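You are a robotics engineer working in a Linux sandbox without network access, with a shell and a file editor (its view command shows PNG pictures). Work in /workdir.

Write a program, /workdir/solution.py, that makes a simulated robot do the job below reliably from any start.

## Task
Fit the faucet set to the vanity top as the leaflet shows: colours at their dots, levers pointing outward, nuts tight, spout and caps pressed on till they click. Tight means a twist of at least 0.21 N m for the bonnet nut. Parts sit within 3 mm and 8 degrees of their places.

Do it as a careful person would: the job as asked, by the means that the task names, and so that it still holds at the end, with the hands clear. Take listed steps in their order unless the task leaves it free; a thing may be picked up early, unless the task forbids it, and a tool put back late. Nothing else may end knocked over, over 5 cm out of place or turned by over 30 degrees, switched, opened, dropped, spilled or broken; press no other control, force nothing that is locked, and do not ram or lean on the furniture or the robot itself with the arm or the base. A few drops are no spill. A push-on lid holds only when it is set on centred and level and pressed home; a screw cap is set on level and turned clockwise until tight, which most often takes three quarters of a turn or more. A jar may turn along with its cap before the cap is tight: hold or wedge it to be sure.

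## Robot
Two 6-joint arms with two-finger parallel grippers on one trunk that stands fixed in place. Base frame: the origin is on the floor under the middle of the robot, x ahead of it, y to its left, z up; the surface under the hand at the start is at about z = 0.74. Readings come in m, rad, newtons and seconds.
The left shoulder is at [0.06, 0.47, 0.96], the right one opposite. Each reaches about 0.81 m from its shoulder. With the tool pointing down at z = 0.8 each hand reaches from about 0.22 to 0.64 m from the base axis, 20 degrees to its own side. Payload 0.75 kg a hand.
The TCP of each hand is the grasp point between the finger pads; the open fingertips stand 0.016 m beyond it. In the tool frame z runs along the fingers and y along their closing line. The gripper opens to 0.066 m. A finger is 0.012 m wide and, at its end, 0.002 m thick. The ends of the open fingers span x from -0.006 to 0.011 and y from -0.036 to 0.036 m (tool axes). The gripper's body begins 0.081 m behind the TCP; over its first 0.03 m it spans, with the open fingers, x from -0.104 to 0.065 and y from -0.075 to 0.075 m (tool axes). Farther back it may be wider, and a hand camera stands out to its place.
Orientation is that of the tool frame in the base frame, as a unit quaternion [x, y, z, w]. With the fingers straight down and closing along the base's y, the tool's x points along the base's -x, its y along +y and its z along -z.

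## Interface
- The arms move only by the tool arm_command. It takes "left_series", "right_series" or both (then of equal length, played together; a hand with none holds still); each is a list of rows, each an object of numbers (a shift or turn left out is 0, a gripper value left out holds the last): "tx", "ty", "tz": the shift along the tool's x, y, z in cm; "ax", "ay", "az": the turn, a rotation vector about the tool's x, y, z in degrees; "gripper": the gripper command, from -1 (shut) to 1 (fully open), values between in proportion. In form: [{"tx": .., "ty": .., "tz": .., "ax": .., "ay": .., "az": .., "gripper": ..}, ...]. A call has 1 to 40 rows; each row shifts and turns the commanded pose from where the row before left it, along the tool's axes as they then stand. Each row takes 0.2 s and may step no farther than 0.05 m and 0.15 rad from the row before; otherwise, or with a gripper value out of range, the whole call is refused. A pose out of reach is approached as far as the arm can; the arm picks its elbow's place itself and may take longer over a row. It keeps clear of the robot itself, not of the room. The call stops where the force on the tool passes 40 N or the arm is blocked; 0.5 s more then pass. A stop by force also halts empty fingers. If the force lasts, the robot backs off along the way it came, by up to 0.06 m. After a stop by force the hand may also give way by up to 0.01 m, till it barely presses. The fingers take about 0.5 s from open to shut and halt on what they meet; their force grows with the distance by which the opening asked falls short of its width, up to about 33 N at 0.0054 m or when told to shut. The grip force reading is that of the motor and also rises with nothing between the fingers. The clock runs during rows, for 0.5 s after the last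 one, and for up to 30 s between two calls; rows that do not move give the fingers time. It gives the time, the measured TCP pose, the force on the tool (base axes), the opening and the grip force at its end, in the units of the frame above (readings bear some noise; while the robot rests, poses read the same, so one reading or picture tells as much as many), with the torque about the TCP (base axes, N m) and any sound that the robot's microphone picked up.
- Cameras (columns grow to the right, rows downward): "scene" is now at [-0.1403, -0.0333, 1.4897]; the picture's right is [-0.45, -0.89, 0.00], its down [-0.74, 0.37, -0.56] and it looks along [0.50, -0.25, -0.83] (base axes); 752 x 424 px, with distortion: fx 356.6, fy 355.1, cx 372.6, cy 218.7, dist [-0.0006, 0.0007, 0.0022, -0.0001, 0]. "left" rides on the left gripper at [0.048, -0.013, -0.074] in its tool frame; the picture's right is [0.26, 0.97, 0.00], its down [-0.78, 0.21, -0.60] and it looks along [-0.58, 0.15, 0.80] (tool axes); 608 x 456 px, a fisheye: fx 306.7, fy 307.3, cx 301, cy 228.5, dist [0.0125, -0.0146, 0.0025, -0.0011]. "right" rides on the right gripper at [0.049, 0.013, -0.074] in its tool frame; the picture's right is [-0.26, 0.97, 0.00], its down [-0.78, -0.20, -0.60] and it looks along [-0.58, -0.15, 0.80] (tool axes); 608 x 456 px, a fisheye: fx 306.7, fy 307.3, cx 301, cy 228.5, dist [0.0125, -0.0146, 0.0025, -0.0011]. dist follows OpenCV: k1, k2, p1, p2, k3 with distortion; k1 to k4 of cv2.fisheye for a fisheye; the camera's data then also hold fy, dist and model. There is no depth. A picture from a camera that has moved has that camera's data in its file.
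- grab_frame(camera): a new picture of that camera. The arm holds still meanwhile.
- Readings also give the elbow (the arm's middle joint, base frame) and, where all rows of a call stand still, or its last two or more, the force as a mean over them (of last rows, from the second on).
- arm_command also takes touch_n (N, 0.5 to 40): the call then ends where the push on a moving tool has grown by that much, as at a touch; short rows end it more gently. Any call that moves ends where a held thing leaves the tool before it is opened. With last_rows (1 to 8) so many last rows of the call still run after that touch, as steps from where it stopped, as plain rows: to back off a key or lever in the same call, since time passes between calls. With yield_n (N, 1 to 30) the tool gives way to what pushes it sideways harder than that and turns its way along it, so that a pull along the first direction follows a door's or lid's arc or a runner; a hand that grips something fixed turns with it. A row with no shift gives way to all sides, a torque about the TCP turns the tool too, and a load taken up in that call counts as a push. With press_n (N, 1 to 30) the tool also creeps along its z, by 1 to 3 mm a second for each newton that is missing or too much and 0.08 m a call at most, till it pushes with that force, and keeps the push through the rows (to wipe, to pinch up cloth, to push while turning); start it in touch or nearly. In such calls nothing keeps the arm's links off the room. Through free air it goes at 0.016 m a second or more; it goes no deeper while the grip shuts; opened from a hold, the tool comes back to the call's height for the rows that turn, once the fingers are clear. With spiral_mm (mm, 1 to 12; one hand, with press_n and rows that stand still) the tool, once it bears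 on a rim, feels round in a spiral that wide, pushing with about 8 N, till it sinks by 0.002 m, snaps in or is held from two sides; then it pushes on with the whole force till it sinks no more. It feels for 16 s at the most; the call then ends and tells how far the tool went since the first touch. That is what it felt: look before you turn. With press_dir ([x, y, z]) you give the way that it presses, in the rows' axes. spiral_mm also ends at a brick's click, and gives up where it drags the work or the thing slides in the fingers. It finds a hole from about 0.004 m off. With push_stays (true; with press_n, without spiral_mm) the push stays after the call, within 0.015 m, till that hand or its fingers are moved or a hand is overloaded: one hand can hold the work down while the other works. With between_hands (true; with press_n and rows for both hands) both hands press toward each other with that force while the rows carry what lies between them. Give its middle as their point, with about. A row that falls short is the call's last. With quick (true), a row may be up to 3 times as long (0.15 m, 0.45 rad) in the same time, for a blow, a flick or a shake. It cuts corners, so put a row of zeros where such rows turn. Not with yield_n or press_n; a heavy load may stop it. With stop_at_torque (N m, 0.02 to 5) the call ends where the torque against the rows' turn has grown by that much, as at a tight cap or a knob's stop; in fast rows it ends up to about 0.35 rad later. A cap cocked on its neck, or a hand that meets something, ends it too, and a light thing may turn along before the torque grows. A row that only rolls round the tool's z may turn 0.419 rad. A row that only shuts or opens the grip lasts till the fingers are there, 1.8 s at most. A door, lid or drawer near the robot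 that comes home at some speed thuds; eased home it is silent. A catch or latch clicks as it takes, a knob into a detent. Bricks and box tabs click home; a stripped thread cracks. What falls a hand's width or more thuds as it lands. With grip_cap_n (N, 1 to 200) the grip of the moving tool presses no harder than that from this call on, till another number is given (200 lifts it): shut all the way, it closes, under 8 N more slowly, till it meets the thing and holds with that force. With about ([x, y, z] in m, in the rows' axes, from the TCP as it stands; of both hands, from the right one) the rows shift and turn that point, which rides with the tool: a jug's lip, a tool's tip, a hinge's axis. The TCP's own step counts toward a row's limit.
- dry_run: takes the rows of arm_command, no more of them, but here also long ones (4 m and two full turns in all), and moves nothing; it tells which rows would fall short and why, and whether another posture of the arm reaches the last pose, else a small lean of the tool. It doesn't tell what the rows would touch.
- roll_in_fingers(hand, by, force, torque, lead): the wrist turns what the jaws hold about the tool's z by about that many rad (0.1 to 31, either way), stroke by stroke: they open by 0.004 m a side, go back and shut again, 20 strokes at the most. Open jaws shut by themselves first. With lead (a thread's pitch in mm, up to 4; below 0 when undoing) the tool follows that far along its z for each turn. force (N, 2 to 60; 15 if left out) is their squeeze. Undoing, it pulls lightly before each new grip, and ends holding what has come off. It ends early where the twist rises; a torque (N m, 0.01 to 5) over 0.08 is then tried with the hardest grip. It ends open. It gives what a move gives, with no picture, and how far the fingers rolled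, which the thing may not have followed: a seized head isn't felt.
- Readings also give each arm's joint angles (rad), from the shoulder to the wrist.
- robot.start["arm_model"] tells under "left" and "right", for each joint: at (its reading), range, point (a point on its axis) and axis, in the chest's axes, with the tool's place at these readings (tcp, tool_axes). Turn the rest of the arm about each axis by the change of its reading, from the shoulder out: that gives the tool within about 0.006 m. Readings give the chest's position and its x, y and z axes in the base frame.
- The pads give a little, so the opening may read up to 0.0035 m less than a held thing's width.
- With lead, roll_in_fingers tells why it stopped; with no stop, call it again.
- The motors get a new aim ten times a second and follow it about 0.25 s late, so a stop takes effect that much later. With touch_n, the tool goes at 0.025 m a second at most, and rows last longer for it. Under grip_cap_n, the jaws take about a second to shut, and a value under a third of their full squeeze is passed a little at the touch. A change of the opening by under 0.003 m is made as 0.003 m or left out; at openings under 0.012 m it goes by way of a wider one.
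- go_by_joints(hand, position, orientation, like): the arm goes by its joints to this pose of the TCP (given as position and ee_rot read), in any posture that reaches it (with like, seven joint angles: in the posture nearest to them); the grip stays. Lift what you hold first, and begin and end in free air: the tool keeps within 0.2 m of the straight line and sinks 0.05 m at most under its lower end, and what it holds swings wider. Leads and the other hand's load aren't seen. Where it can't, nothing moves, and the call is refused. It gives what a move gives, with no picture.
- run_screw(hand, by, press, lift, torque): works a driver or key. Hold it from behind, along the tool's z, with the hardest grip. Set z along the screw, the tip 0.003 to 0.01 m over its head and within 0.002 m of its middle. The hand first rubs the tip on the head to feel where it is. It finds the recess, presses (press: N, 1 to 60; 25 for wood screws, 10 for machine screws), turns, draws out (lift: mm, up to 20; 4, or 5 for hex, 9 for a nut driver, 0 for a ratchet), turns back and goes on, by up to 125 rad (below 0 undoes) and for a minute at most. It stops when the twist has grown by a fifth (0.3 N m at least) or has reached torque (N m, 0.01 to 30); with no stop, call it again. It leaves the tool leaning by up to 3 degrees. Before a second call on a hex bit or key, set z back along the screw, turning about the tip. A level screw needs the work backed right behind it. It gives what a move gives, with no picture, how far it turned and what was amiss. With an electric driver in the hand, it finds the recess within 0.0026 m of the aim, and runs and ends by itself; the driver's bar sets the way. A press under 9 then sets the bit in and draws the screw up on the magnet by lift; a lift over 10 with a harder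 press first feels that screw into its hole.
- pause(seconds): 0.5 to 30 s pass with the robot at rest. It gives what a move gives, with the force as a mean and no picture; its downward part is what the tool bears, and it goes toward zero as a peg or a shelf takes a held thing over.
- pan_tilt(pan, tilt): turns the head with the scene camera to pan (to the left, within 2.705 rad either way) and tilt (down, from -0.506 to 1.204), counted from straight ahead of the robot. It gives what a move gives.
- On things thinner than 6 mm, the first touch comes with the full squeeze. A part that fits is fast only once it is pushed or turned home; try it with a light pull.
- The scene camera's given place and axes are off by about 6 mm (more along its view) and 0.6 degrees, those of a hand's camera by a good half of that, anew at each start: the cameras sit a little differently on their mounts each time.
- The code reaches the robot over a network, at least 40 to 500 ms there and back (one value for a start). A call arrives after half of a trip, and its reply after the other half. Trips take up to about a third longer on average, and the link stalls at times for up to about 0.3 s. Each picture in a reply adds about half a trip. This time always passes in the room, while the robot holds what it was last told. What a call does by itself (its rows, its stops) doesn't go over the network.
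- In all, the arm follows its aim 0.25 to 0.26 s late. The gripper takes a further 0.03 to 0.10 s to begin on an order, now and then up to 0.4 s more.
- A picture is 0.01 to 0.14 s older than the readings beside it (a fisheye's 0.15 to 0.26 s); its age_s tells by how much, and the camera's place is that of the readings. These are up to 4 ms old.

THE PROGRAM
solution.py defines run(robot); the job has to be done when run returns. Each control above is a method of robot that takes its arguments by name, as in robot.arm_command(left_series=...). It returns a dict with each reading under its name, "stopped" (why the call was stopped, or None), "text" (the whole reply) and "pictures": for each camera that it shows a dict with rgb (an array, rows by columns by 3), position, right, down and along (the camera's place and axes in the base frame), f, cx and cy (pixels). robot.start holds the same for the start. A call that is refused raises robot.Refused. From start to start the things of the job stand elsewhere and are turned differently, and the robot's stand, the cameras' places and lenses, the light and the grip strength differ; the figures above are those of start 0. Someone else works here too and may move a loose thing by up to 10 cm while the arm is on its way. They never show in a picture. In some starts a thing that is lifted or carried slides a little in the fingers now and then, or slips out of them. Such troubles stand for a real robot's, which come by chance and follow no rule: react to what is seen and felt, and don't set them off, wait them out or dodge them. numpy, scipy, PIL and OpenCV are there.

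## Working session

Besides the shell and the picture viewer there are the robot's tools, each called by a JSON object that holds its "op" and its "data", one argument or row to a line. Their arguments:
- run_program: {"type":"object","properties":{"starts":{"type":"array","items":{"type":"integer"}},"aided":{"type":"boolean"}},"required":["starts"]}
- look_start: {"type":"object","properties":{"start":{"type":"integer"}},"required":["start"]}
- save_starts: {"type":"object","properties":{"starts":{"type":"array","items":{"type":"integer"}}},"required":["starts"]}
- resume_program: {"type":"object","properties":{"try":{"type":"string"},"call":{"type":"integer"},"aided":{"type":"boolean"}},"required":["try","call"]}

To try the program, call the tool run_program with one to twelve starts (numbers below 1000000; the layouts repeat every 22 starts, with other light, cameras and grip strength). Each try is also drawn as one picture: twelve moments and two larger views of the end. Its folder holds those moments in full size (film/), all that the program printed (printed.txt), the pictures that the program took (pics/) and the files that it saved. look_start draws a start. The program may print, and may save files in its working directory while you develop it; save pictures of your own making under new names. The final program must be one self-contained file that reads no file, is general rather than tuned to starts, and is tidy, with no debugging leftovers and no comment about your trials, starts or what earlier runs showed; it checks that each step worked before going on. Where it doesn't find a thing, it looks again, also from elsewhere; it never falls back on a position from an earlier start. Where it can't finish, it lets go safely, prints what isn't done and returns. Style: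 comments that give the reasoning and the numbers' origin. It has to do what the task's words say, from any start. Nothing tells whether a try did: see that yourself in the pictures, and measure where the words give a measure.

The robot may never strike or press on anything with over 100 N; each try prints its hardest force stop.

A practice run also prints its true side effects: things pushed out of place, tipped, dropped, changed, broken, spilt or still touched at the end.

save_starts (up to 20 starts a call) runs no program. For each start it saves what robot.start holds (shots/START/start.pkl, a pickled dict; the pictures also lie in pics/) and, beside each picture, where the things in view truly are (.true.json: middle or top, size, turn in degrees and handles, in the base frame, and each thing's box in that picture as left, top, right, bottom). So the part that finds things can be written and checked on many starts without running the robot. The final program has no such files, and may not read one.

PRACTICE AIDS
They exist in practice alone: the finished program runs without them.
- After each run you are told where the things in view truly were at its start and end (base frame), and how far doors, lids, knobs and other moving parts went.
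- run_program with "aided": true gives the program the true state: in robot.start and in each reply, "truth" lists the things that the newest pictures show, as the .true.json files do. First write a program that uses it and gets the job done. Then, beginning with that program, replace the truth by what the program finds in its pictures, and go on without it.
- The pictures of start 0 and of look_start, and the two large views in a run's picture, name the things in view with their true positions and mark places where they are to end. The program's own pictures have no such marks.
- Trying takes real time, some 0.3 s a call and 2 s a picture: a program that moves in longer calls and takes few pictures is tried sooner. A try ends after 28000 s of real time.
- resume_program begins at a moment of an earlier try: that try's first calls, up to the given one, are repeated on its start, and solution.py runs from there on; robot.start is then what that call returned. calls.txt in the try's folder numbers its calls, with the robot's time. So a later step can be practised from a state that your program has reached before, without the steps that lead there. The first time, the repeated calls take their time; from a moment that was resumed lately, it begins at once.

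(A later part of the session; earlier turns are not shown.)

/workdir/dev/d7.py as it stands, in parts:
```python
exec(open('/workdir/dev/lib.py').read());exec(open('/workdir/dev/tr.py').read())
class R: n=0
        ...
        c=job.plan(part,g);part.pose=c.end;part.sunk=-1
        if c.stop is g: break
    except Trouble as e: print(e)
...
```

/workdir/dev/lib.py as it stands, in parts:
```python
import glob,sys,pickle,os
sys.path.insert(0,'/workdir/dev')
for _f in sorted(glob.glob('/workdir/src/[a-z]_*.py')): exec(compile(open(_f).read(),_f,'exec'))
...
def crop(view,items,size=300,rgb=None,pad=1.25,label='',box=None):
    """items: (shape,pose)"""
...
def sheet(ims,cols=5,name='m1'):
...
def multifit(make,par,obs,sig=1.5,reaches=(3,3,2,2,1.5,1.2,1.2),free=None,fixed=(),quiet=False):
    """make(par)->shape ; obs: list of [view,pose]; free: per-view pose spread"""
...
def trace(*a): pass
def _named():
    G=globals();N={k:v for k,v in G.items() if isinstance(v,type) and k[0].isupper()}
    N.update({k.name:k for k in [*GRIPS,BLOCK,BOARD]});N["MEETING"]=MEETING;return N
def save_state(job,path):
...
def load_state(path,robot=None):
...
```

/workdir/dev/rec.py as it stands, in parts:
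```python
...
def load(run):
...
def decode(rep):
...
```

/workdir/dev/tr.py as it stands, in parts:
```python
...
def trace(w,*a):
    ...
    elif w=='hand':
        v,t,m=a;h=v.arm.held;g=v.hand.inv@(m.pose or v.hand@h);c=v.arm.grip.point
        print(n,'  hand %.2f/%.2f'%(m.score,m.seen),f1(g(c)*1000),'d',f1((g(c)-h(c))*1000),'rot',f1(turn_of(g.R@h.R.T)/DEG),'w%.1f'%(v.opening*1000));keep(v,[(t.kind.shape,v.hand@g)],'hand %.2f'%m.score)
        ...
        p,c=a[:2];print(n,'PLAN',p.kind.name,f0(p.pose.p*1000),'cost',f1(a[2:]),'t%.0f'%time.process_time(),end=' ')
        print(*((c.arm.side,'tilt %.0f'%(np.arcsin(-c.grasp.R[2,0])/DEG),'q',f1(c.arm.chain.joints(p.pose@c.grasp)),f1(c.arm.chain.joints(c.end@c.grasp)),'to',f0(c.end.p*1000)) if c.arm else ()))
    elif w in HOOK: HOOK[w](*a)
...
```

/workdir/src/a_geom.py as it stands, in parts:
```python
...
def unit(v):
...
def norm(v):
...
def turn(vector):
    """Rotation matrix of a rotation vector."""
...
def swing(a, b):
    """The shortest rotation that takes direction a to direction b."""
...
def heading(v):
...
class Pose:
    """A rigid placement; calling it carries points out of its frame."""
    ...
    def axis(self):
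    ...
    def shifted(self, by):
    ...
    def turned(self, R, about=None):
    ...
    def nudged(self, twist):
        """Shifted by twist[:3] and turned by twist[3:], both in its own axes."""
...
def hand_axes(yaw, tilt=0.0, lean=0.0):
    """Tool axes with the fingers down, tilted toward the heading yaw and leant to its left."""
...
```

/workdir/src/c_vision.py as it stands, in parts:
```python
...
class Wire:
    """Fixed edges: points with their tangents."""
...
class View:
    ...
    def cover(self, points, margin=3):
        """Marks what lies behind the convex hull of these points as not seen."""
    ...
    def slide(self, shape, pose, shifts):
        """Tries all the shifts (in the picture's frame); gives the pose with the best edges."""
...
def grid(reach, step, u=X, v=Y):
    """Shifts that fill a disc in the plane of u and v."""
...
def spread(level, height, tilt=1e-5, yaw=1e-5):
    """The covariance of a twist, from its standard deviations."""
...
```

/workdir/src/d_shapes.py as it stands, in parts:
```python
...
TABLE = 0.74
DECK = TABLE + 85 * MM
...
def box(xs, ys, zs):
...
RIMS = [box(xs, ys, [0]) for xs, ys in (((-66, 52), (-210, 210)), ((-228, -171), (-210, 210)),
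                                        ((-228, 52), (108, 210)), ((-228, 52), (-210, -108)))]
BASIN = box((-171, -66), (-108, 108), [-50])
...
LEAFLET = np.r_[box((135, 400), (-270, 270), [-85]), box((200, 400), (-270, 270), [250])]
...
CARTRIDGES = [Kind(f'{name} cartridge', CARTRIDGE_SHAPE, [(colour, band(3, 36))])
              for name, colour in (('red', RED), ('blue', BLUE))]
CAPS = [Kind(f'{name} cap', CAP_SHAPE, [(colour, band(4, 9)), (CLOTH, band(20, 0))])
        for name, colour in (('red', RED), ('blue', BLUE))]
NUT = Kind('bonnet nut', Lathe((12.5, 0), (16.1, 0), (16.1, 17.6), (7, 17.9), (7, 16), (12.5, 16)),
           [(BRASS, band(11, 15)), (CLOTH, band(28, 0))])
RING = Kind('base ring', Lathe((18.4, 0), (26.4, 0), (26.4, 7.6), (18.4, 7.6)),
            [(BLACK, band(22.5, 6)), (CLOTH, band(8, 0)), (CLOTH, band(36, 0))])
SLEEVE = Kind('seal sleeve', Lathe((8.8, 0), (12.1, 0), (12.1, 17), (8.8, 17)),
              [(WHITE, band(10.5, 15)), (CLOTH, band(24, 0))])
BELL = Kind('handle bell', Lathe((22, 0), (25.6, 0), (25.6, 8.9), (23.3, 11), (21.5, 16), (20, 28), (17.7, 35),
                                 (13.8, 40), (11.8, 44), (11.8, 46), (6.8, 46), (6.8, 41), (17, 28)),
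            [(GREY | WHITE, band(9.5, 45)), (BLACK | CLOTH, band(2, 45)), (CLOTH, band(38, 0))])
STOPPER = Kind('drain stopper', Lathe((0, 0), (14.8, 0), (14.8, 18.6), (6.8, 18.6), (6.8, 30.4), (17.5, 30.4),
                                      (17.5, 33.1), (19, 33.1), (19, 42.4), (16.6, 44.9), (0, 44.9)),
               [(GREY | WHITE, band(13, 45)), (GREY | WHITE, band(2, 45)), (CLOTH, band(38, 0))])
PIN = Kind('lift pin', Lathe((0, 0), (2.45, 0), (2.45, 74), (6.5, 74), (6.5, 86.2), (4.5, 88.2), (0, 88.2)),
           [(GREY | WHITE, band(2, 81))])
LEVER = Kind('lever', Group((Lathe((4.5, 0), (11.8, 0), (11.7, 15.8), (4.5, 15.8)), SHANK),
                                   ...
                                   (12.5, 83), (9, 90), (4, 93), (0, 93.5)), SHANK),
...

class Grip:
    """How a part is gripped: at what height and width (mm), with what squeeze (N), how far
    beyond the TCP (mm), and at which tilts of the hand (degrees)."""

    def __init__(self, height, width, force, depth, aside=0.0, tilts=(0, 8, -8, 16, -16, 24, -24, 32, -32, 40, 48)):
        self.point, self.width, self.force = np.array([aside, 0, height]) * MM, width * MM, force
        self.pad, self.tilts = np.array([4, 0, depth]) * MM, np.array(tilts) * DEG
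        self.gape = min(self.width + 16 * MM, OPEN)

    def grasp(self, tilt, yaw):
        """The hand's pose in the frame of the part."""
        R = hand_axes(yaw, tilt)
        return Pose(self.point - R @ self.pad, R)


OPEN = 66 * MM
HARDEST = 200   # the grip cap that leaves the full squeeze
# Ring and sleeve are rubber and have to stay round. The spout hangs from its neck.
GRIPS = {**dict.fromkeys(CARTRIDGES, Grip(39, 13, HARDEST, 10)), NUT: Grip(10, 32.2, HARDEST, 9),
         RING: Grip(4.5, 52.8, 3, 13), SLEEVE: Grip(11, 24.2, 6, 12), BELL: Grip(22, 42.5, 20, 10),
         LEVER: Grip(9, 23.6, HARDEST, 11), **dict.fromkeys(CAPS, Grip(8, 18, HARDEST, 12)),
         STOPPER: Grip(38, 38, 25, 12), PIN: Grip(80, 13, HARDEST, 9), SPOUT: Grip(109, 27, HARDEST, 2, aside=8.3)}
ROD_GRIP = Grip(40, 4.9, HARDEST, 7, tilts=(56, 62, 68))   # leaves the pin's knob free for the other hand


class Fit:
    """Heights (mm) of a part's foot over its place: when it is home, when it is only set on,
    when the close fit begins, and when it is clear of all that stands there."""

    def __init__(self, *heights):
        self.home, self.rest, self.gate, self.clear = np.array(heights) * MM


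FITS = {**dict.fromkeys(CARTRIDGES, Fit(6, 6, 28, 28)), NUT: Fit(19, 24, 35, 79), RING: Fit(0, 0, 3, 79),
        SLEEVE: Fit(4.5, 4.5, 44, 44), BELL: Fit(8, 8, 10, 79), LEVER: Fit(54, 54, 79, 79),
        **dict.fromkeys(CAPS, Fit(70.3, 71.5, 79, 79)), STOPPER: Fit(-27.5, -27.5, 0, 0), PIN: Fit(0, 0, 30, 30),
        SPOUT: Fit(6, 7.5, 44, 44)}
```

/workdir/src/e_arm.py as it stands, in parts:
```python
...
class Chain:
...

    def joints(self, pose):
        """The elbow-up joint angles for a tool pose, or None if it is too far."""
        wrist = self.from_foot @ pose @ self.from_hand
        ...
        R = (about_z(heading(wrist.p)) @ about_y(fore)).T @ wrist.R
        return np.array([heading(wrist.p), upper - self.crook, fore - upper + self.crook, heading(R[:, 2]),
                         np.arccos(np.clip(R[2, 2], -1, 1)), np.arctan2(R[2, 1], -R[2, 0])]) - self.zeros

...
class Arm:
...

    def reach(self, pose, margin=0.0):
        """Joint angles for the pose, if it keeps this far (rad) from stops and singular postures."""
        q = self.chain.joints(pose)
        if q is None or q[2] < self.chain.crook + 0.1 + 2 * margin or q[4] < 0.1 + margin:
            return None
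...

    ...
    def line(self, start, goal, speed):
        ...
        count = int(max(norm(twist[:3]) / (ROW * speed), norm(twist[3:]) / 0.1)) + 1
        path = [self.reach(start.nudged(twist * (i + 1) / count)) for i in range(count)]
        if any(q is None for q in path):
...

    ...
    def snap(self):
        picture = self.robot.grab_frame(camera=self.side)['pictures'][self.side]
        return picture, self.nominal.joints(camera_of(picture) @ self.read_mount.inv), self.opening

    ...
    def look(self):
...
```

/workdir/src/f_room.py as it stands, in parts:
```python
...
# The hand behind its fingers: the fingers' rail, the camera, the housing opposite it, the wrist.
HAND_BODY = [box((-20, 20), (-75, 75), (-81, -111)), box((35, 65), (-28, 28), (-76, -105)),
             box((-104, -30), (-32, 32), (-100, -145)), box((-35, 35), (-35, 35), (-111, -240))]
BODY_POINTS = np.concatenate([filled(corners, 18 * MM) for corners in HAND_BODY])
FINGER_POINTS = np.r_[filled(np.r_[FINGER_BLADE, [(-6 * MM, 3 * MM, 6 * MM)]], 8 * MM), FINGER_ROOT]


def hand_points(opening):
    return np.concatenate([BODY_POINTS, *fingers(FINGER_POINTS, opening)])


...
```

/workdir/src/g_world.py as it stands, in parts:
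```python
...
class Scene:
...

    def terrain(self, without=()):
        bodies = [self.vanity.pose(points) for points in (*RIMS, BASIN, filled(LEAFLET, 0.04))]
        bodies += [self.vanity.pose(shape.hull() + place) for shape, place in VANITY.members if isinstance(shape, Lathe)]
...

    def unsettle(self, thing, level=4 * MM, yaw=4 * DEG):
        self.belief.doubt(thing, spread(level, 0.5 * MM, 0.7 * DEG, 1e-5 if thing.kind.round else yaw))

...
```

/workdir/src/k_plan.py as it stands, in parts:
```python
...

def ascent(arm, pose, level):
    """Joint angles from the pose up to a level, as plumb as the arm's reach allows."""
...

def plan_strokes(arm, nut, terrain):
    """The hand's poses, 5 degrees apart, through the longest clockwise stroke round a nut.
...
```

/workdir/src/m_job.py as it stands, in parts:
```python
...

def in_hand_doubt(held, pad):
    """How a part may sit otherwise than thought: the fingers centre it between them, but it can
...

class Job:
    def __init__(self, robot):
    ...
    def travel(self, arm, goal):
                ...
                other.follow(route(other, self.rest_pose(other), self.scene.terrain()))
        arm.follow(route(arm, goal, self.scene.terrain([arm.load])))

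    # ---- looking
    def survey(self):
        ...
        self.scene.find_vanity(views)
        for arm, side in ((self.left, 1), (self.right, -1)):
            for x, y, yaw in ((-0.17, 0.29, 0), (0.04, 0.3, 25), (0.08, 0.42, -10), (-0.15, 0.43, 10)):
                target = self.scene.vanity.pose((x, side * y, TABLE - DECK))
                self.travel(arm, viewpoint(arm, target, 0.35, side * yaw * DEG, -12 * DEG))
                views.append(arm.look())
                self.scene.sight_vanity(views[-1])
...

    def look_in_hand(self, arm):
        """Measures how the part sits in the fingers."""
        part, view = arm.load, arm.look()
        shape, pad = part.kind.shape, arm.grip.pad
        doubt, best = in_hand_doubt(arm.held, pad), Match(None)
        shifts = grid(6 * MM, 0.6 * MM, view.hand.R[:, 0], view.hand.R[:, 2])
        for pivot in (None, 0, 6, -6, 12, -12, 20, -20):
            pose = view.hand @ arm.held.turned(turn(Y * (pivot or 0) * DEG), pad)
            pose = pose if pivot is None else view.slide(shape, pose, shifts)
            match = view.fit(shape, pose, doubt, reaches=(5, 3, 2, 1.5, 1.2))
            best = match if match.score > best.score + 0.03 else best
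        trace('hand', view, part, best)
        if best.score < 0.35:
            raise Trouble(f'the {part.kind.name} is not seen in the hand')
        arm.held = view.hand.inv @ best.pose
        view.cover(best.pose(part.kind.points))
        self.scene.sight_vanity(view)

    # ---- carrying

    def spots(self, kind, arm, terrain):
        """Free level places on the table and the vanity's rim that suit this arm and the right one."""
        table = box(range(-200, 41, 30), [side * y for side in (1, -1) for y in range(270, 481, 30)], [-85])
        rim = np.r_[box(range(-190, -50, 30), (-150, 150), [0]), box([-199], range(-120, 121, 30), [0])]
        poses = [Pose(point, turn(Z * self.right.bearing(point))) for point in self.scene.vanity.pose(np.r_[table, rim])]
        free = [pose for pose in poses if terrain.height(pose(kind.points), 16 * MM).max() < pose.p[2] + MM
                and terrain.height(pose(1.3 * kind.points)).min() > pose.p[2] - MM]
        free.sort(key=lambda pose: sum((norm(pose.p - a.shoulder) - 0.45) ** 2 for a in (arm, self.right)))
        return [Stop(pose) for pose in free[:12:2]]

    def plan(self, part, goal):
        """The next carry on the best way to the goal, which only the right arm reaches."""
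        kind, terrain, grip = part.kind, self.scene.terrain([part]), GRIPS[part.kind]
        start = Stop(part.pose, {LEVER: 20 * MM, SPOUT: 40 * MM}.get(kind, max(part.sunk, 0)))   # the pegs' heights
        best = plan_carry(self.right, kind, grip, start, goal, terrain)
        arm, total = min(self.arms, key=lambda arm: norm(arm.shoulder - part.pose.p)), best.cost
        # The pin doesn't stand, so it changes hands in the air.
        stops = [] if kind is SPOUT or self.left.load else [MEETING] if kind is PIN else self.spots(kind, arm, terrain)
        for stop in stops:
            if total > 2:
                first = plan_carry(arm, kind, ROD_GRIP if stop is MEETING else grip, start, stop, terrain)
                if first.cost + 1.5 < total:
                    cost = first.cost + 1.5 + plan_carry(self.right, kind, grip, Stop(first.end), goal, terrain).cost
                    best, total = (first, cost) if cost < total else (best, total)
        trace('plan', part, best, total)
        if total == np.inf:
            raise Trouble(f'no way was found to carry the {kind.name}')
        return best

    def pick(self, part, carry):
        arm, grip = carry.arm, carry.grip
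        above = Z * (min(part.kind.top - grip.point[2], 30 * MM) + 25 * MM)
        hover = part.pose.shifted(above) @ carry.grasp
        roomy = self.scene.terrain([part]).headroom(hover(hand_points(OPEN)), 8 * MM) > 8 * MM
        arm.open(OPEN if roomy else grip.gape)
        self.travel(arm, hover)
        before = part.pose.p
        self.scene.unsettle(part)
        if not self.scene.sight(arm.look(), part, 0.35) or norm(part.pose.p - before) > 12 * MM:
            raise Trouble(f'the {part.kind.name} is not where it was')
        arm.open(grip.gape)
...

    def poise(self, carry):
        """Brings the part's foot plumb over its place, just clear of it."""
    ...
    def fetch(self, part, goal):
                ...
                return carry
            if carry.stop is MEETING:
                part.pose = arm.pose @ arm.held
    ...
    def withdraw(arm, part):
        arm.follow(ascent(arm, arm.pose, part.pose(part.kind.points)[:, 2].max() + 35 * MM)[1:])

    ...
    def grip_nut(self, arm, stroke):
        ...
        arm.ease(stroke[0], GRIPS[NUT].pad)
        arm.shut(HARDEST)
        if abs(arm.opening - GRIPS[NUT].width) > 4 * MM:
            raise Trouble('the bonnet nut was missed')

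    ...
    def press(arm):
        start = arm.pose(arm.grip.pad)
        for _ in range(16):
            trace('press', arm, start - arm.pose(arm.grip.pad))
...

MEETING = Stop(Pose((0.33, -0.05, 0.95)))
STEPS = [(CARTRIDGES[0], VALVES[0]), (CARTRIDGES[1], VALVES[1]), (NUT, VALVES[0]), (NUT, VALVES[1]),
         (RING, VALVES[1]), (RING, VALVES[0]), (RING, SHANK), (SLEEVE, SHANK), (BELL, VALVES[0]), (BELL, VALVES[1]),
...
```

```bash
cd /workdir && python3 - <<'E'
def sub(f,*pairs):
    s=open(f).read()
    for a,b in zip(pairs[::2],pairs[1::2]):
        assert s.count(a)==1,(f,a,s.count(a));s=s.replace(a,b)
    open(f,'w').write(s)
import inspect
open('dev/ed.py','w').write('''def sub(f,*pairs):
    s=open(f).read()
    for a,b in zip(pairs[::2],pairs[1::2]):
        assert s.count(a)==1,(f,a,s.count(a));s=s.replace(a,b)
    open(f,'w').write(s)
def between(f,a,b,new):
    """replaces from the start of a up to (not including) b"""
    s=open(f).read();assert s.count(a)==1,(f,a,s.count(a));i=s.index(a);j=len(s) if b is None else s.index(b,i+1)
    open(f,'w').write(s[:i]+new+s[j:])
''')
E
python3 - <<'E'
import sys;sys.path.insert(0,'/workdir/dev')
from ed import *
sub('src/e_arm.py',
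'''    def joints(self, pose):
        """The elbow-up joint angles for a tool pose, or None if it is too far."""''',
'''    def joints(self, pose, like=np.zeros(6)):
        """The elbow-up joint angles for a tool pose, or None if it is too far. Of the wrist's two
        ways to bend, it takes the one that is more like the given posture."""''',
'''        return np.array([heading(wrist.p), upper - self.crook, fore - upper + self.crook, heading(R[:, 2]),
                         np.arccos(np.clip(R[2, 2], -1, 1)), np.arctan2(R[2, 1], -R[2, 0])]) - self.zeros''',
'''        way = 1 if np.cos(heading(R[:, 2]) - like[3]) > 0 else -1
        return np.array([heading(wrist.p), upper - self.crook, fore - upper + self.crook, heading(way * R[:, 2]),
                         way * np.arccos(np.clip(R[2, 2], -1, 1)), heading(way * R[2] * [-1, 1, 0])]) - self.zeros''',
'''    def reach(self, pose, margin=0.0):''','''    def reach(self, pose, margin=0.0, like=np.zeros(6)):''',
'''        q = self.chain.joints(pose)
        if q is None or q[2] < self.chain.crook + 0.1 + 2 * margin or q[4] < 0.1 + margin:''',
'''        q = self.chain.joints(pose, like)
        if q is None or q[2] < self.chain.crook + 0.1 + 2 * margin or abs(q[4]) < 0.1 + margin:''',
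'''self.reach(start.nudged(twist * (i + 1) / count))''','''self.reach(start.nudged(twist * (i + 1) / count), like=self.q)''',
'''self.nominal.joints(camera_of(picture) @ self.read_mount.inv)''','''self.nominal.joints(camera_of(picture) @ self.read_mount.inv, self.q)''')

between('src/k_plan.py','def ascent(','def plan_strokes','''def ascent(arm, start, level):
    """Joint angles from a posture up to a level, as plumb as the arm's reach allows."""
    pose, path = arm.chain.pose(start), [start]
    inward, rise = unit((arm.shoulder - pose.p) * [1, 1, 0]), max(level - pose.p[2], 0)
    for step in np.diff(np.linspace(0, rise, int(np.ceil(rise / 0.025)) + 1)):
        pose = pose.shifted(Z * step)
        for _ in range(30):
            q = arm.reach(pose, 0.03, path[-1])
            if q is not None:
                break
            pose = pose.shifted(inward * 4 * MM)
        else:
            return path
        path.append(q)
    return path


def route(arm, goal, terrain):
    """The lowest way up, across and down to the goal that clears everything."""
    cloud, end = cloud_of(arm), arm.reach(goal)
    if end is None:
        raise Trouble(f'the {arm.side} hand cannot reach')
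    for level in np.arange(TABLE + 0.05, TABLE + 0.45, 0.03):
        up, down = ascent(arm, arm.q, level), ascent(arm, end, level)
        across = arm.sweep(up[-1], down[-1])
        if all(terrain.headroom(arm.chain.pose(q)(cloud), 20 * MM) > 18 * MM for q in [up[-1]] + across):
            return up[1:] + across + down[-2::-1]
    raise Trouble(f'the {arm.side} hand finds no free way')


def strain(arm, q):
    """What a posture costs: a nearly straight elbow or wrist steers badly."""
    return (3 * max(0, 0.9 - q[2] + arm.chain.crook) ** 2 + 6 * max(0, 0.6 - abs(q[4])) ** 2
            + 0.3 * q[3] ** 2 + 0.06 * q[5] ** 2)


def rate(arm, hand, cloud, terrain, rise):
    """The cost of having the hand there and drawing it straight up; infinite if it can't be."""
    if hand.axis[2] > -0.3 or abs(hand.R[2, 1]) > 0.15:   # the fingers point down and close level
        return np.inf
    low, high = (arm.reach(hand.shifted(Z * height), 0.04) for height in (-5 * MM, rise))
    if low is None or high is None or max(abs(low[3]), abs(high[3])) > 1.4 or low[4] * high[4] < 0:
        return np.inf
    points = hand(cloud)
    if terrain.headroom(points, 2 * MM) < 0:
        return np.inf
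    return strain(arm, high) + sum(cost for margin, cost in ((4 * MM, 2), (8 * MM, 0.7), (20 * MM, 0.2))
                                   if terrain.headroom(points, margin) < 0)


class Stop:
    """A pose in which a part rests, or is held aloft for the other hand, and how far it has to
    rise from there to be clear."""

    def __init__(self, pose, clear=0.0, aloft=False):
        self.pose, self.clear, self.aloft = pose, clear, aloft


class Carry:
    """A way to take a part to a stop: the arm, its grip and grasp, and the part's pose at the end."""

    def __init__(self, cost=np.inf, arm=None, grip=None, grasp=None, stop=None, end=None):
        self.cost, self.arm, self.grip, self.grasp, self.stop, self.end = cost, arm, grip, grasp, stop, end


TURNS = [Pose(R=turn(Z * yaw * DEG)) for yaw in range(0, 360, 15)]


def best_turn(arm, kind, grip, grasp, stop, terrain):
    """The cost of the grasp at the stop and, as a round part may be turned at will, the best turn."""
    cloud, turns = hand_points(grip.gape), TURNS if kind.round else TURNS[:1]
    costs = [rate(arm, stop.pose @ way @ grasp, cloud, terrain, max(stop.clear, 15 * MM) + 22 * MM) for way in turns]
    best = turns[np.argmin(costs)]
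    tilt = np.arccos(min(-(stop.pose @ best @ grasp).axis[2], 1))
    return min(costs) + tilt ** 2 + 0.25 * tilt, best


def takings(arm, kind, grips, start, terrain):
    """The ways to take a part: cost, grip and grasp. What the hand holds already stays as it is."""
    if arm.load:
        return [(0.0, arm.grip, arm.held.inv)]
    ways = []
    for grip in grips:
        for grasp in grip.grasps(kind):
            cost, way = best_turn(arm, kind, grip, grasp, start, terrain)
            if cost < np.inf:
                ways.append((cost, grip, way @ grasp))
    return ways


def carries(arm, kind, ways, stop, terrain):
    """Those of the ways that also do at the stop, the best first."""
    found = []
    for taking, grip, grasp in ways:
        setting, way = best_turn(arm, kind, grip, grasp, stop, terrain)
        if setting < np.inf:
            found.append(Carry(taking + setting, arm, grip, grasp, stop, stop.pose @ way))
    return sorted(found, key=lambda carry: carry.cost)


''')

between('src/d_shapes.py','class Grip:','class Fit:','''class Grip:
    """How a part is gripped: at what height and width (mm), with what squeeze (N), how far
    beyond the TCP (mm), and at which tilts and turns of the hand against the part (degrees)."""

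    def __init__(self, height, width, force, depth, aside=0.0, tilts=range(-48, 49, 8), yaws=(0,)):
        self.point, self.width, self.force = np.array([aside, 0, height]) * MM, width * MM, force
        self.pad, self.angles = np.array([4, 0, depth]) * MM, np.array(list(itertools.product(tilts, yaws))) * DEG
        self.gape = min(self.width + 16 * MM, OPEN)

    def grasp(self, tilt, yaw):
        """The hand's pose in the frame of the part."""
        R = hand_axes(yaw, tilt)
        return Pose(self.point - R @ self.pad, R)

    def grasps(self, kind):
        """All grasps in which the part keeps short of the hand's body."""
        grasps = (self.grasp(*angles) for angles in self.angles)
        return [grasp for grasp in grasps if grasp.inv(kind.points)[:, 2].min() > -70 * MM]


OPEN = 66 * MM
HARDEST = 200   # the grip cap that leaves the full squeeze
# The squeeze is no harder than the weight asks for: hard fingers flick away what slips from
# them. Ring and sleeve are rubber and have to stay round. The spout hangs from its neck.
GRIPS = {**dict.fromkeys(CARTRIDGES, Grip(39, 13, 14, 10)), NUT: Grip(10, 32.2, 10, 9),
         RING: Grip(4.5, 52.8, 3, 13), SLEEVE: Grip(11, 24.2, 6, 12), BELL: Grip(22, 42.5, 14, 10),
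         LEVER: Grip(9, 23.6, 20, 11, yaws=(0, -15, 15, -30, 30, 180, 165, 195, 150, 210)),
         **dict.fromkeys(CAPS, Grip(8, 18, 8, 12)), STOPPER: Grip(38, 38, 12, 12), PIN: Grip(80, 13, 12, 9),
         SPOUT: Grip(109, 27, HARDEST, 2, aside=8.3, yaws=(0, 180))}
# Slender parts would topple if set down, so they change hands: the giver's grip and the taker's.
ASLANT = (-56, -48, -40, 48, 56, 64, 70)
RELAYS = {PIN: (Grip(40, 4.9, 12, 7, tilts=ASLANT), GRIPS[PIN]),
          **dict.fromkeys(CARTRIDGES, (Grip(37, 13, 14, 9, tilts=ASLANT), Grip(63, 8.8, 20, 9)))}


''')

sub('src/f_room.py','''def hand_points(opening):
    return np.concatenate([BODY_POINTS, *fingers(FINGER_POINTS, opening)])
''','''def hand_bodies(opening):
    return HAND_BODY + fingers(FINGER_POINTS, opening)


def hand_points(opening):
    return np.concatenate(hand_bodies(opening))
''','''HAND_BODY = [box((-20, 20), (-75, 75), (-81, -111)), box((35, 65), (-28, 28), (-76, -105)),
             box((-104, -30), (-32, 32), (-100, -145)), box((-35, 35), (-35, 35), (-111, -240))]
BODY_POINTS = np.concatenate([filled(corners, 18 * MM) for corners in HAND_BODY])
''','''HAND_BODY = [filled(box(*spans), 18 * MM) for spans in (
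    ((-20, 20), (-75, 75), (-81, -111)), ((35, 65), (-28, 28), (-76, -105)),
    ((-104, -30), (-32, 32), (-100, -145)), ((-35, 35), (-35, 35), (-111, -240)))]
''')
sub('src/g_world.py','''    def terrain(self, without=()):
        bodies = [self.vanity.pose(points) for points in (*RIMS, BASIN, filled(LEAFLET, 0.04))]''',
'''    def terrain(self, without=(), more=()):
        bodies = [*more] + [self.vanity.pose(points) for points in (*RIMS, BASIN, filled(LEAFLET, 0.04))]''',
'''    def unsettle(self, thing, level=4 * MM, yaw=4 * DEG):
        self.belief.doubt(thing, spread(level, 0.5 * MM, 0.7 * DEG, 1e-5 if thing.kind.round else yaw))''',
'''    def unsettle(self, thing, level=4 * MM, height=0.5 * MM, tilt=0.7 * DEG, yaw=4 * DEG):
        self.belief.doubt(thing, spread(level, height, tilt, 1e-5 if thing.kind.round else yaw))''')

sub('src/m_job.py','''        for arm, side in ((self.left, 1), (self.right, -1)):
            for x, y, yaw in ((-0.17, 0.29, 0), (0.04, 0.3, 25), (0.08, 0.42, -10), (-0.15, 0.43, 10)):
                target = self.scene.vanity.pose((x, side * y, TABLE - DECK))
                self.travel(arm, viewpoint(arm, target, 0.35, side * yaw * DEG, -12 * DEG))
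''','''        tours = {self.left: [(-0.17, 0.24, 60, -24), (-0.24, 0.3, 30, -24), (-0.17, 0.36, 60, -24),
                             (-0.03, 0.42, 30, -24), (-0.03, 0.42, -30, -12)],
                 self.right: [(-0.03, -0.3, -60, -24), (-0.03, -0.24, -30, -24), (-0.17, -0.36, 0, -24),
                              (-0.17, -0.34, 60, -24), (-0.17, -0.44, 55, -24)]}
        for arm, tour in tours.items():
            for x, y, *angles in tour:
                target = self.scene.vanity.pose((x, y, TABLE - DECK))
                self.travel(arm, viewpoint(arm, target, 0.35, *np.multiply(angles, DEG)))
''','''        arm.follow(route(arm, goal, self.scene.terrain([arm.load])))
''','''        arm.follow(route(arm, goal, self.terrain(arm, arm.load)))

    def terrain(self, arm, part):
        """What stands in this arm's way: all but the part, and the other hand if it holds something."""
        return self.scene.terrain([part], [other.pose(body) for other in self.arms if other.load and other is not arm
                                           for body in hand_bodies(other.grip.gape)])
''','''arm.follow(ascent(arm, arm.pose, part.pose''','''arm.follow(ascent(arm, arm.q, part.pose''',
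'''        start = arm.pose(arm.grip.pad)
''','''        arm.shut(HARDEST)
        start = arm.pose(arm.grip.pad)
''')
between('src/m_job.py','    def look_in_hand','    # ---- carrying','''    def look_in_hand(self, arm):
        """Measures how the part sits in the fingers. One view tells its tilt less well than the
        pose in which it was gripped, which therefore stands unless the part has plainly slid."""
        part, view = arm.load, arm.look()
        shape, pad = part.kind.shape, arm.grip.pad
        best = view.fit(shape, view.hand @ arm.held, in_hand_doubt(arm.held, pad, 0.4 * DEG), reaches=(5, 3, 2, 1.5, 1.2))
        doubt, bar = in_hand_doubt(arm.held, pad, 3 * DEG), best.score + 0.1
        shifts = grid(6 * MM, 0.6 * MM, view.hand.R[:, 0], view.hand.R[:, 2])
        for pivot in (0, 6, -6, 12, -12, 20, -20):
            pose = view.slide(shape, view.hand @ arm.held.turned(turn(Y * pivot * DEG), pad), shifts)
            match = view.fit(shape, pose, doubt, reaches=(5, 3, 2, 1.5, 1.2))
            if match.score > bar:
                best, bar = match, match.score + 0.03
        trace('hand', view, part, best)
        if best.score < 0.35:
            raise Trouble(f'the {part.kind.name} is not seen in the hand')
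        arm.held = view.hand.inv @ best.pose
        view.cover(best.pose(part.kind.points))
        self.scene.sight_vanity(view)

''')
between('src/m_job.py','def in_hand_doubt','class Job','''def in_hand_doubt(held, pad, sway):
    """How a part may sit otherwise than thought: the fingers centre it between them, but it can
    slide along them and sway about their closing line."""
    frame = held.inv @ Pose(pad)
    carry = block_diag(frame.R, frame.R)
    carry[:3, 3:] = np.cross(frame.p, frame.R.T).T
    return carry @ np.diag([1.5 * MM, 0.8 * MM, 1.5 * MM, 0.4 * DEG, sway, 0.7 * DEG]) ** 2 @ carry.T


''')
between('src/m_job.py','    def spots(','    def poise','''    def spots(self, kind, arm, terrain):
        """Free level places on the table and the vanity's rim that suit this arm and the right one."""
        table = box(range(-260, 41, 30), [side * y for side in (1, -1) for y in range(270, 481, 30)], [-85])
        rim = np.r_[box(range(-190, -50, 30), (-150, 150), [0]), box([-199], range(-120, 121, 30), [0])]
        poses = [Pose(point, turn(Z * self.right.bearing(point))) for point in self.scene.vanity.pose(np.r_[table, rim])]
        poses.sort(key=lambda pose: sum((norm(pose.p - a.shoulder) - 0.45) ** 2 for a in (arm, self.right)))
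        if kind in RELAYS:
            return [Stop(pose.shifted(Z * 0.11), aloft=True) for pose in poses if pose.p[2] < DECK - MM and pose.p[0] > 0.27][:6:2]
        free = [pose for pose in poses if terrain.height(pose(kind.points), 16 * MM).max() < pose.p[2] + MM
                and terrain.height(pose(1.3 * kind.points)).min() > pose.p[2] - MM]
        return [Stop(pose) for pose in free[:16:2]]

    def plan(self, part, goal):
        """The next carry on the best way to the goal, which only the right arm reaches."""
        kind, terrain = part.kind, self.terrain(self.right, part)
        giving, taking = RELAYS.get(kind, [GRIPS[kind]] * 2)

        def last_carry(grip, start, terrain):
            return (carries(self.right, kind, takings(self.right, kind, [grip], start, terrain), goal, terrain) + [Carry()])[0]

        start = Stop(part.pose, {LEVER: 20 * MM, SPOUT: 40 * MM}.get(kind, max(part.sunk, 0)))   # the pegs' heights
        best = last_carry(taking if self.left.load else GRIPS[kind], start, terrain)
        total = best.cost
        for arm in () if self.left.load or total < 2 else [self.left] if kind in RELAYS else self.arms:
            ways = takings(arm, kind, [giving], start, terrain)
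            for stop in self.spots(kind, arm, terrain):
                for first in carries(arm, kind, ways, stop, terrain)[:4 if stop.aloft else 1]:
                    if first.cost + 1.5 < total:
                        giver = [(first.end @ first.grasp)(body) for body in hand_bodies(giving.gape)]
                        then = self.scene.terrain([part], giver) if stop.aloft else terrain
                        cost = first.cost + 1.5 + last_carry(taking, Stop(first.end), then).cost
                        best, total = (first, cost) if cost < total else (best, total)
        trace('plan', part, best, total)
        if total == np.inf:
            raise Trouble(f'no way was found to carry the {kind.name}')
        return best

    def pick(self, part, carry):
        arm, grip, handed = carry.arm, carry.grip, self.left.load is part
        above = Z * (min(part.kind.top - grip.point[2], 30 * MM) + 25 * MM)
        hover = part.pose.shifted(above) @ carry.grasp
        roomy = self.terrain(arm, part).headroom(hover(hand_points(OPEN)), 8 * MM) > 8 * MM
        arm.open(OPEN if roomy else grip.gape)
        self.travel(arm, hover)
        before, view = part.pose.p, arm.look()
        self.scene.unsettle(part, *(4 * MM, 4 * MM, 2 * DEG) * handed)
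        for corners in fingers(FINGER_BLADE, self.left.opening) * handed:
            view.cover(self.left.pose(corners), 1)
        if not self.scene.sight(view, part, 0.35) or norm(part.pose.p - before) > 12 * MM:
            raise Trouble(f'the {part.kind.name} is not where it was')
        arm.open(grip.gape)
        arm.ease(part.pose @ carry.grasp, grip.pad)
        held = arm.pose.inv @ part.pose
        if norm(held(grip.point) - grip.pad) > 4 * MM:
            raise Trouble(f'the fingers did not get down beside the {part.kind.name}')
        arm.shut(grip.force)
        trace('shut', arm, grip)
        if not -4 * MM < arm.opening - grip.width < 3 * MM:
            raise Trouble(f'the {part.kind.name} was missed')
        if handed:
            self.release(self.left)
            self.left.move(self.left.pose @ Pose(-Z * 50 * MM))
        # The fingers have centred the part and set it parallel to their faces.
        held = held.turned(swing(held.axis, held.axis * [1, 0, 1]), held(grip.point))
        arm.load, arm.grip, arm.held = part, grip, held.shifted(-Y * held(grip.point)[1])
        arm.move(arm.pose.shifted(Z * 35 * MM), 0.04)
        part.sunk = -1.0

''')
sub('src/m_job.py','if carry.stop is MEETING:','if carry.stop.aloft:','MEETING = Stop(Pose((0.33, -0.05, 0.95)))\n','')
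sub('dev/lib.py','N["MEETING"]=MEETING;','')
sub('dev/tr.py',"(np.arcsin(-c.grasp.R[2,0])/DEG)","(np.arctan2(-c.grasp.R[2,0],-c.grasp.R[2,2])/DEG)",
"v,t,m=a;h=v.arm.held;","v,t,m=a;h=v.arm.held;pickle.dump(dict(n=n,kind=t.kind.name,mount=(v.arm.mount.p,v.arm.mount.R),held=(h.p,h.R),hand=(v.hand.p,v.hand.R),opening=v.opening,pad=v.arm.grip.pad,side=v.arm.side),open('hand.pkl','ab'));")
sub('dev/d7.py',"        if c.stop is g: break","        job.left.load=None\n        if c.stop.aloft: job.left.load=part;job.left.grip=c.grip;job.left.q=job.left.reach(c.end@c.grasp)\n        if c.stop is g: break")
E
time python3 dev/d7.py runs/021_start{0,1,4}/done_33.pkl | grep -v 'cost (0' | cut -c7-
```

```text
21_start0/done_33.pkl
 blue cartridge (517 89 746) cost (2.9) t1 right tilt 48 q (0.9 1.1 0.9 0.3 0.3 -0.4) (-0.1 0.5 1.7 0.6 1.5 -2.4) to (422 -401 831)
 bonnet nut (204 -527 740) cost (inf) t1 
 was found to carry the bonnet nut
 base ring (232 -36 740) cost (1.0) t2 right tilt -24 q (1.1 1.0 1.1 0.1 1.5 0.3) (0.8 0.8 1.2 -0.2 1.5 -0.5) to (422 -198 825)
 base ring (224 99 740) cost (1.4) t2 right tilt -24 q (1.1 1.1 0.8 0.4 1.2 1.5) (0.5 0.6 1.4 -0.0 1.5 -0.0) to (422 -299 825)
 lever (606 -580 758) cost (inf) t3 
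 was found to carry the lever
 blue cap (328 167 740) cost (1.7) t6 left tilt 0 q (-0.8 0.6 1.9 0.0 0.7 -0.1) (-1.1 0.8 1.4 0.0 0.9 0.1) to (282 31 740)
 lift pin (485 39 746) cost (1.0) t6 right tilt 32 q (0.9 0.9 1.0 0.1 0.7 -0.2) (0.4 0.1 2.1 0.2 0.4 -0.3) to (461 -299 825)
21_start1/done_33.pkl
 red cartridge (628 118 746) cost (6.4) t8 left tilt -56 q (-0.8 1.1 1.1 1.3 0.8 1.3) (-0.7 0.8 1.2 -0.8 1.7 -0.9) to (293 67 850)
 red cartridge (293 67 850) cost (1.4) t8 right tilt 16 q (1.2 0.7 1.0 -0.1 1.2 0.6) (0.6 0.7 1.0 0.1 1.1 -0.2) to (523 -102 831)
 blue cartridge (610 236 746) cost (6.0) t9 left tilt -56 q (-0.1 1.0 1.2 -1.2 1.0 -1.1) (-0.7 0.8 1.2 -0.8 1.7 -0.9) to (293 67 850)
 blue cartridge (293 67 850) cost (1.4) t10 right tilt 16 q (1.2 0.7 1.0 -0.1 1.2 0.6) (0.3 0.4 1.6 0.0 0.8 0.1) to (522 -305 831)
 bonnet nut (506 50 740) cost (2.6) t11 left tilt 16 q (-0.7 1.0 1.0 -0.1 0.9 0.4) (-1.1 0.8 1.1 -0.0 1.0 -0.0) to (333 -53 825)
 bonnet nut (481 -440 740) cost (1.4) t12 right tilt -8 q (-0.0 0.6 1.8 0.3 0.7 1.4) (0.3 0.7 1.2 0.0 1.4 -0.2) to (522 -305 849)
 base ring (399 95 740) cost (2.8) t13 left tilt 8 q (-0.8 0.7 1.5 -0.0 0.8 -0.1) (-1.1 0.9 0.9 -0.0 1.2 -0.0) to (333 -53 825)
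 base ring (333 -53 825) cost (1.0) t13 right tilt 8 q (1.0 0.5 1.5 0.1 0.9 -0.0) (0.6 0.9 0.9 0.1 1.2 -0.1) to (523 -102 825)
 base ring (397 197 740) cost (2.1) t15 left tilt 8 q (-0.7 0.6 1.9 -0.0 0.6 0.1) (-1.1 0.9 0.9 -0.0 1.2 -0.0) to (333 -53 825)
 seal sleeve (295 150 740) cost (1.0) t15 right tilt 24 q (1.2 1.1 0.8 0.1 0.8 -0.2) (0.5 0.5 1.6 0.1 0.5 -0.0) to (522 -204 830)
 handle bell (507 144 740) cost (2.2) t17 left tilt 0 q (-0.6 1.0 1.0 -0.0 1.2 0.1) (-1.0 0.6 1.7 -0.0 0.8 -0.1) to (293 97 740)
 lever (546 -473 758) cost (1.2) t17 right tilt 16 q (0.1 0.8 1.4 -0.2 1.1 2.0) (0.6 0.8 1.0 0.3 1.2 -0.8) to (523 -102 879)
 lever (627 -473 758) cost (1.3) t17 right tilt 24 q (-0.2 0.9 1.2 0.5 0.9 -1.5) (0.2 0.4 1.7 0.5 0.8 -1.1) to (522 -305 879)
 blue cap (493 278 740) cost (2.0) t20 left tilt 16 q (-0.4 0.6 1.8 0.1 0.5 -0.3) (-1.1 0.8 1.1 -0.0 1.0 -0.0) to (333 -53 825)
 lift pin (619 177 746) cost (8.9) t21 left tilt -56 q (-0.7 1.0 1.1 1.2 0.9 1.2) (-1.3 0.9 1.0 0.7 1.9 0.9) to (293 67 850)
 lift pin (293 67 850) cost (4.3) t21 right tilt 8 q (1.2 0.8 0.7 0.0 1.4 0.3) (0.5 0.7 1.0 0.1 1.3 -0.1) to (561 -204 825)
21_start4/done_33.pkl
 red cartridge (614 72 746) cost (6.3) t23 left tilt -56 q (-0.8 1.1 1.1 1.3 0.6 1.3) (-0.7 0.8 1.1 -0.9 1.5 -1.1) to (314 15 850)
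 red cartridge (314 15 850) cost (1.5) t23 right tilt 16 q (1.1 0.5 1.3 -0.0 1.0 0.3) (0.5 0.8 0.9 0.1 1.2 0.1) to (573 -155 831)
 blue cartridge (676 176 746) cost (5.9) t25 left tilt -56 q (-0.3 1.0 1.1 -1.3 0.6 -1.4) (-0.7 0.8 1.1 -0.9 1.5 -1.1) to (314 15 850)
 blue cartridge (314 15 850) cost (1.1) t25 right tilt 8 q (1.1 0.6 1.1 0.0 1.3 0.3) (0.2 0.6 1.3 0.1 1.2 -0.0) to (572 -358 831)
 bonnet nut (513 -1 740) cost (3.4) t27 left tilt 24 q (-0.7 1.1 0.8 -0.3 0.8 0.7) (-1.2 0.7 1.7 0.5 0.5 -1.1) to (314 15 740)
 bonnet nut (378 -486 740) cost (1.0) t27 right tilt -16 q (-0.2 0.4 2.2 0.5 0.6 1.0) (0.3 0.7 1.2 -0.2 1.3 -1.4) to (572 -358 849)
 base ring (436 -17 740) cost (3.9) t28 left tilt 8 q (-0.9 1.1 0.7 -0.1 1.2 0.7) (-1.1 0.8 1.5 0.0 0.8 -0.1) to (314 15 740)
 base ring (314 15 740) cost (1.5) t28 right tilt -16 q (1.2 1.0 0.9 -0.2 1.3 -1.1) (0.6 0.8 1.1 -0.0 1.0 -2.7) to (573 -155 825)
 base ring (425 85 740) cost (1.8) t28 right tilt -32 q (1.1 1.1 0.9 -0.4 0.7 -2.3) (0.6 0.7 1.4 -0.6 0.9 -1.6) to (572 -257 825)
 handle bell (520 125 740) cost (2.4) t30 left tilt 8 q (-0.6 0.9 1.1 -0.0 1.0 0.1) (-1.0 0.5 1.8 0.0 0.6 -0.1) to (315 105 740)
 lever (641 -534 758) cost (2.1) t31 right tilt -24 q (0.0 1.1 0.8 -0.4 1.2 -1.5) (0.4 0.8 0.8 0.5 1.3 1.9) to (573 -155 879)
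 lever (721 -529 759) cost (inf) t32 
 was found to carry the lever
 red cap (357 -533 740) cost (1.1) t32 right tilt 16 q (-0.4 0.4 2.3 0.7 0.5 -1.9) (0.5 0.8 0.9 0.1 1.2 0.1) to (573 -155 897)
 blue cap (442 186 740) cost (1.8) t33 left tilt 0 q (-0.6 0.7 1.5 0.0 0.9 0.1) (-1.1 0.8 1.3 0.0 1.0 -0.1) to (314 15 740)
 lift pin (644 124 746) cost (4.9) t35 left tilt -48 q (-0.7 1.0 1.1 1.0 0.5 1.7) (-0.7 0.8 1.1 -0.8 1.6 -1.1) to (344 45 850)
 spout (733 -661 758) cost (2.0) t35 right tilt 40 q (-0.4 1.0 0.8 0.5 0.7 -0.6) (0.5 0.4 1.6 -0.5 0.6 0.9) to (572 -257 833)
real	0m34.931s
user	0m34.556s
sys	0m0.490s
```

```bash
cd /workdir && python3 - <<'E'
import sys,glob,json;sys.path.insert(0,'dev')
import rec
for r in ('021_start0','021_start1','021_start4','021_start18'):
    d={}
    for n,k,rep in rec.load(r):
        for t in rep.get('truth',[]):
            if t['name'].split()[-1] not in 'cartridge bell lever ring sleeve pin stopper nut cap spout'.split(): d[t['name']]={k:v for k,v in t.items() if k not in('box','name')}
    print(r,d)
E
python3 dev/mont.py -c 3 -s 1 -b 150,0,650,260 shots/{1,4,7,12,16,20}/pics/000_scene.png
```

```text
021_start0 {}
021_start1 {'drilled block': {'centre': [0.622, 0.181, 0.754], 'size': [0.18, 0.06, 0.028], 'yaw': -81.0, 'tilt': 0, 'foot_top_z': [0.74, 0.768]}}
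021_start4 {}
021_start18 {'drilled block': {'centre': [0.518, -0.052, 0.754], 'size': [0.18, 0.06, 0.028], 'yaw': -76.0, 'tilt': 0, 'foot_top_z': [0.74, 0.768]}}
```

View /workdir/pics/m1.png

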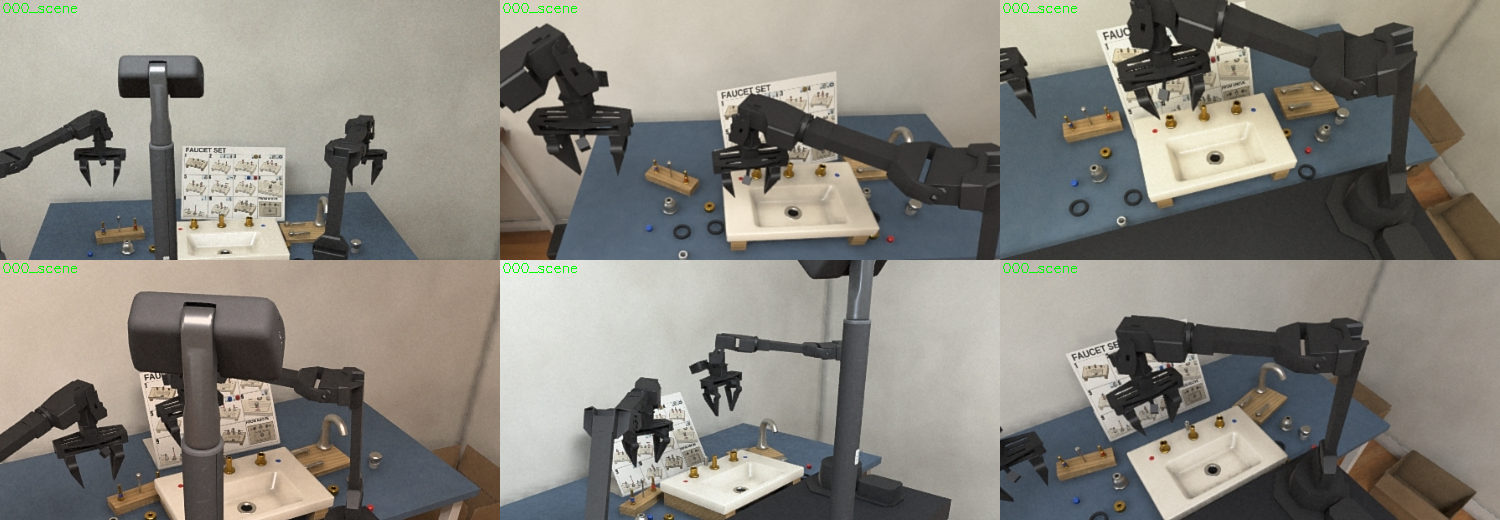

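```bash
cd /workdir && cat >> dev/tr.py <<'E'
def views_of(run,state,ns=None):
    job=load_state(f'/workdir/runs/{run}/{state}.pkl');L=rec.load(run);V={}
    for n in ns or range(int(state.split('_')[1])+1):
        if L[n][0]=='grab_frame':
            a=getattr(job,L[n][1]['camera']);pic=rec.decode(L[n][2])['pictures'][a.side];r=[l[2] for l in L[:n+1] if a.side+'_gripper_width' in l[2]][-1]
            V[n]=HandView(a,pic,a.nominal.joints(camera_of(pic)@a.read_mount.inv,np.delete(r[a.side+'_joint angles'],2)*a.signs),r[a.side+'_gripper_width']);V[n].raw=pic['rgb']
    return job,V
E
cat > dev/e4.py <<'E'
exec(open('/workdir/dev/lib.py').read());exec(open('/workdir/dev/tr.py').read())
ims=[]
def mk(p):
    c=np.array([(p['xb'],p['y']+p['w'],-80),(p['xt'],p['y']+p['w'],p['zt']),(p['xt'],p['y']-p['w'],p['zt']),(p['xb'],p['y']-p['w'],-80)])*MM
    return Wire(*[line(a,b,40) for a,b in zip(c,c[1:])])
for r in ('021_start0','021_start1','021_start4','021_start18'):
    job,V=views_of(r,'done_33');obs=[[v,job.scene.vanity.pose] for v in V.values()]
    p=multifit(mk,dict(xb=180,xt=275,zt=180,y=0,w=190),obs,sig=20,reaches=(12,10,8,6,4,3,2,2))
    ims+=[crop(V[n],[(mk(p),job.scene.vanity.pose)],330) for n in (9,14)]
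sheet(ims,4)
E
python3 dev/e4.py
```

```text
13 views, mad 0.41 xb=158.83(0.47) xt=275.68(0.39) zt=182.35(0.16) y=1.70(0.15) w=200.10(0.14)
12 views, mad 0.56 xb=179.13(0.91) xt=290.92(0.92) zt=175.34(0.34) y=-2.02(0.25) w=173.66(0.22)
12 views, mad 0.74 xb=126.98(0.93) xt=292.70(1.05) zt=163.21(0.36) y=-8.22(0.27) w=190.13(0.23)
13 views, mad 0.61 xb=195.26(0.50) xt=310.04(0.77) zt=177.87(0.31) y=5.40(0.16) w=178.91(0.17)
```

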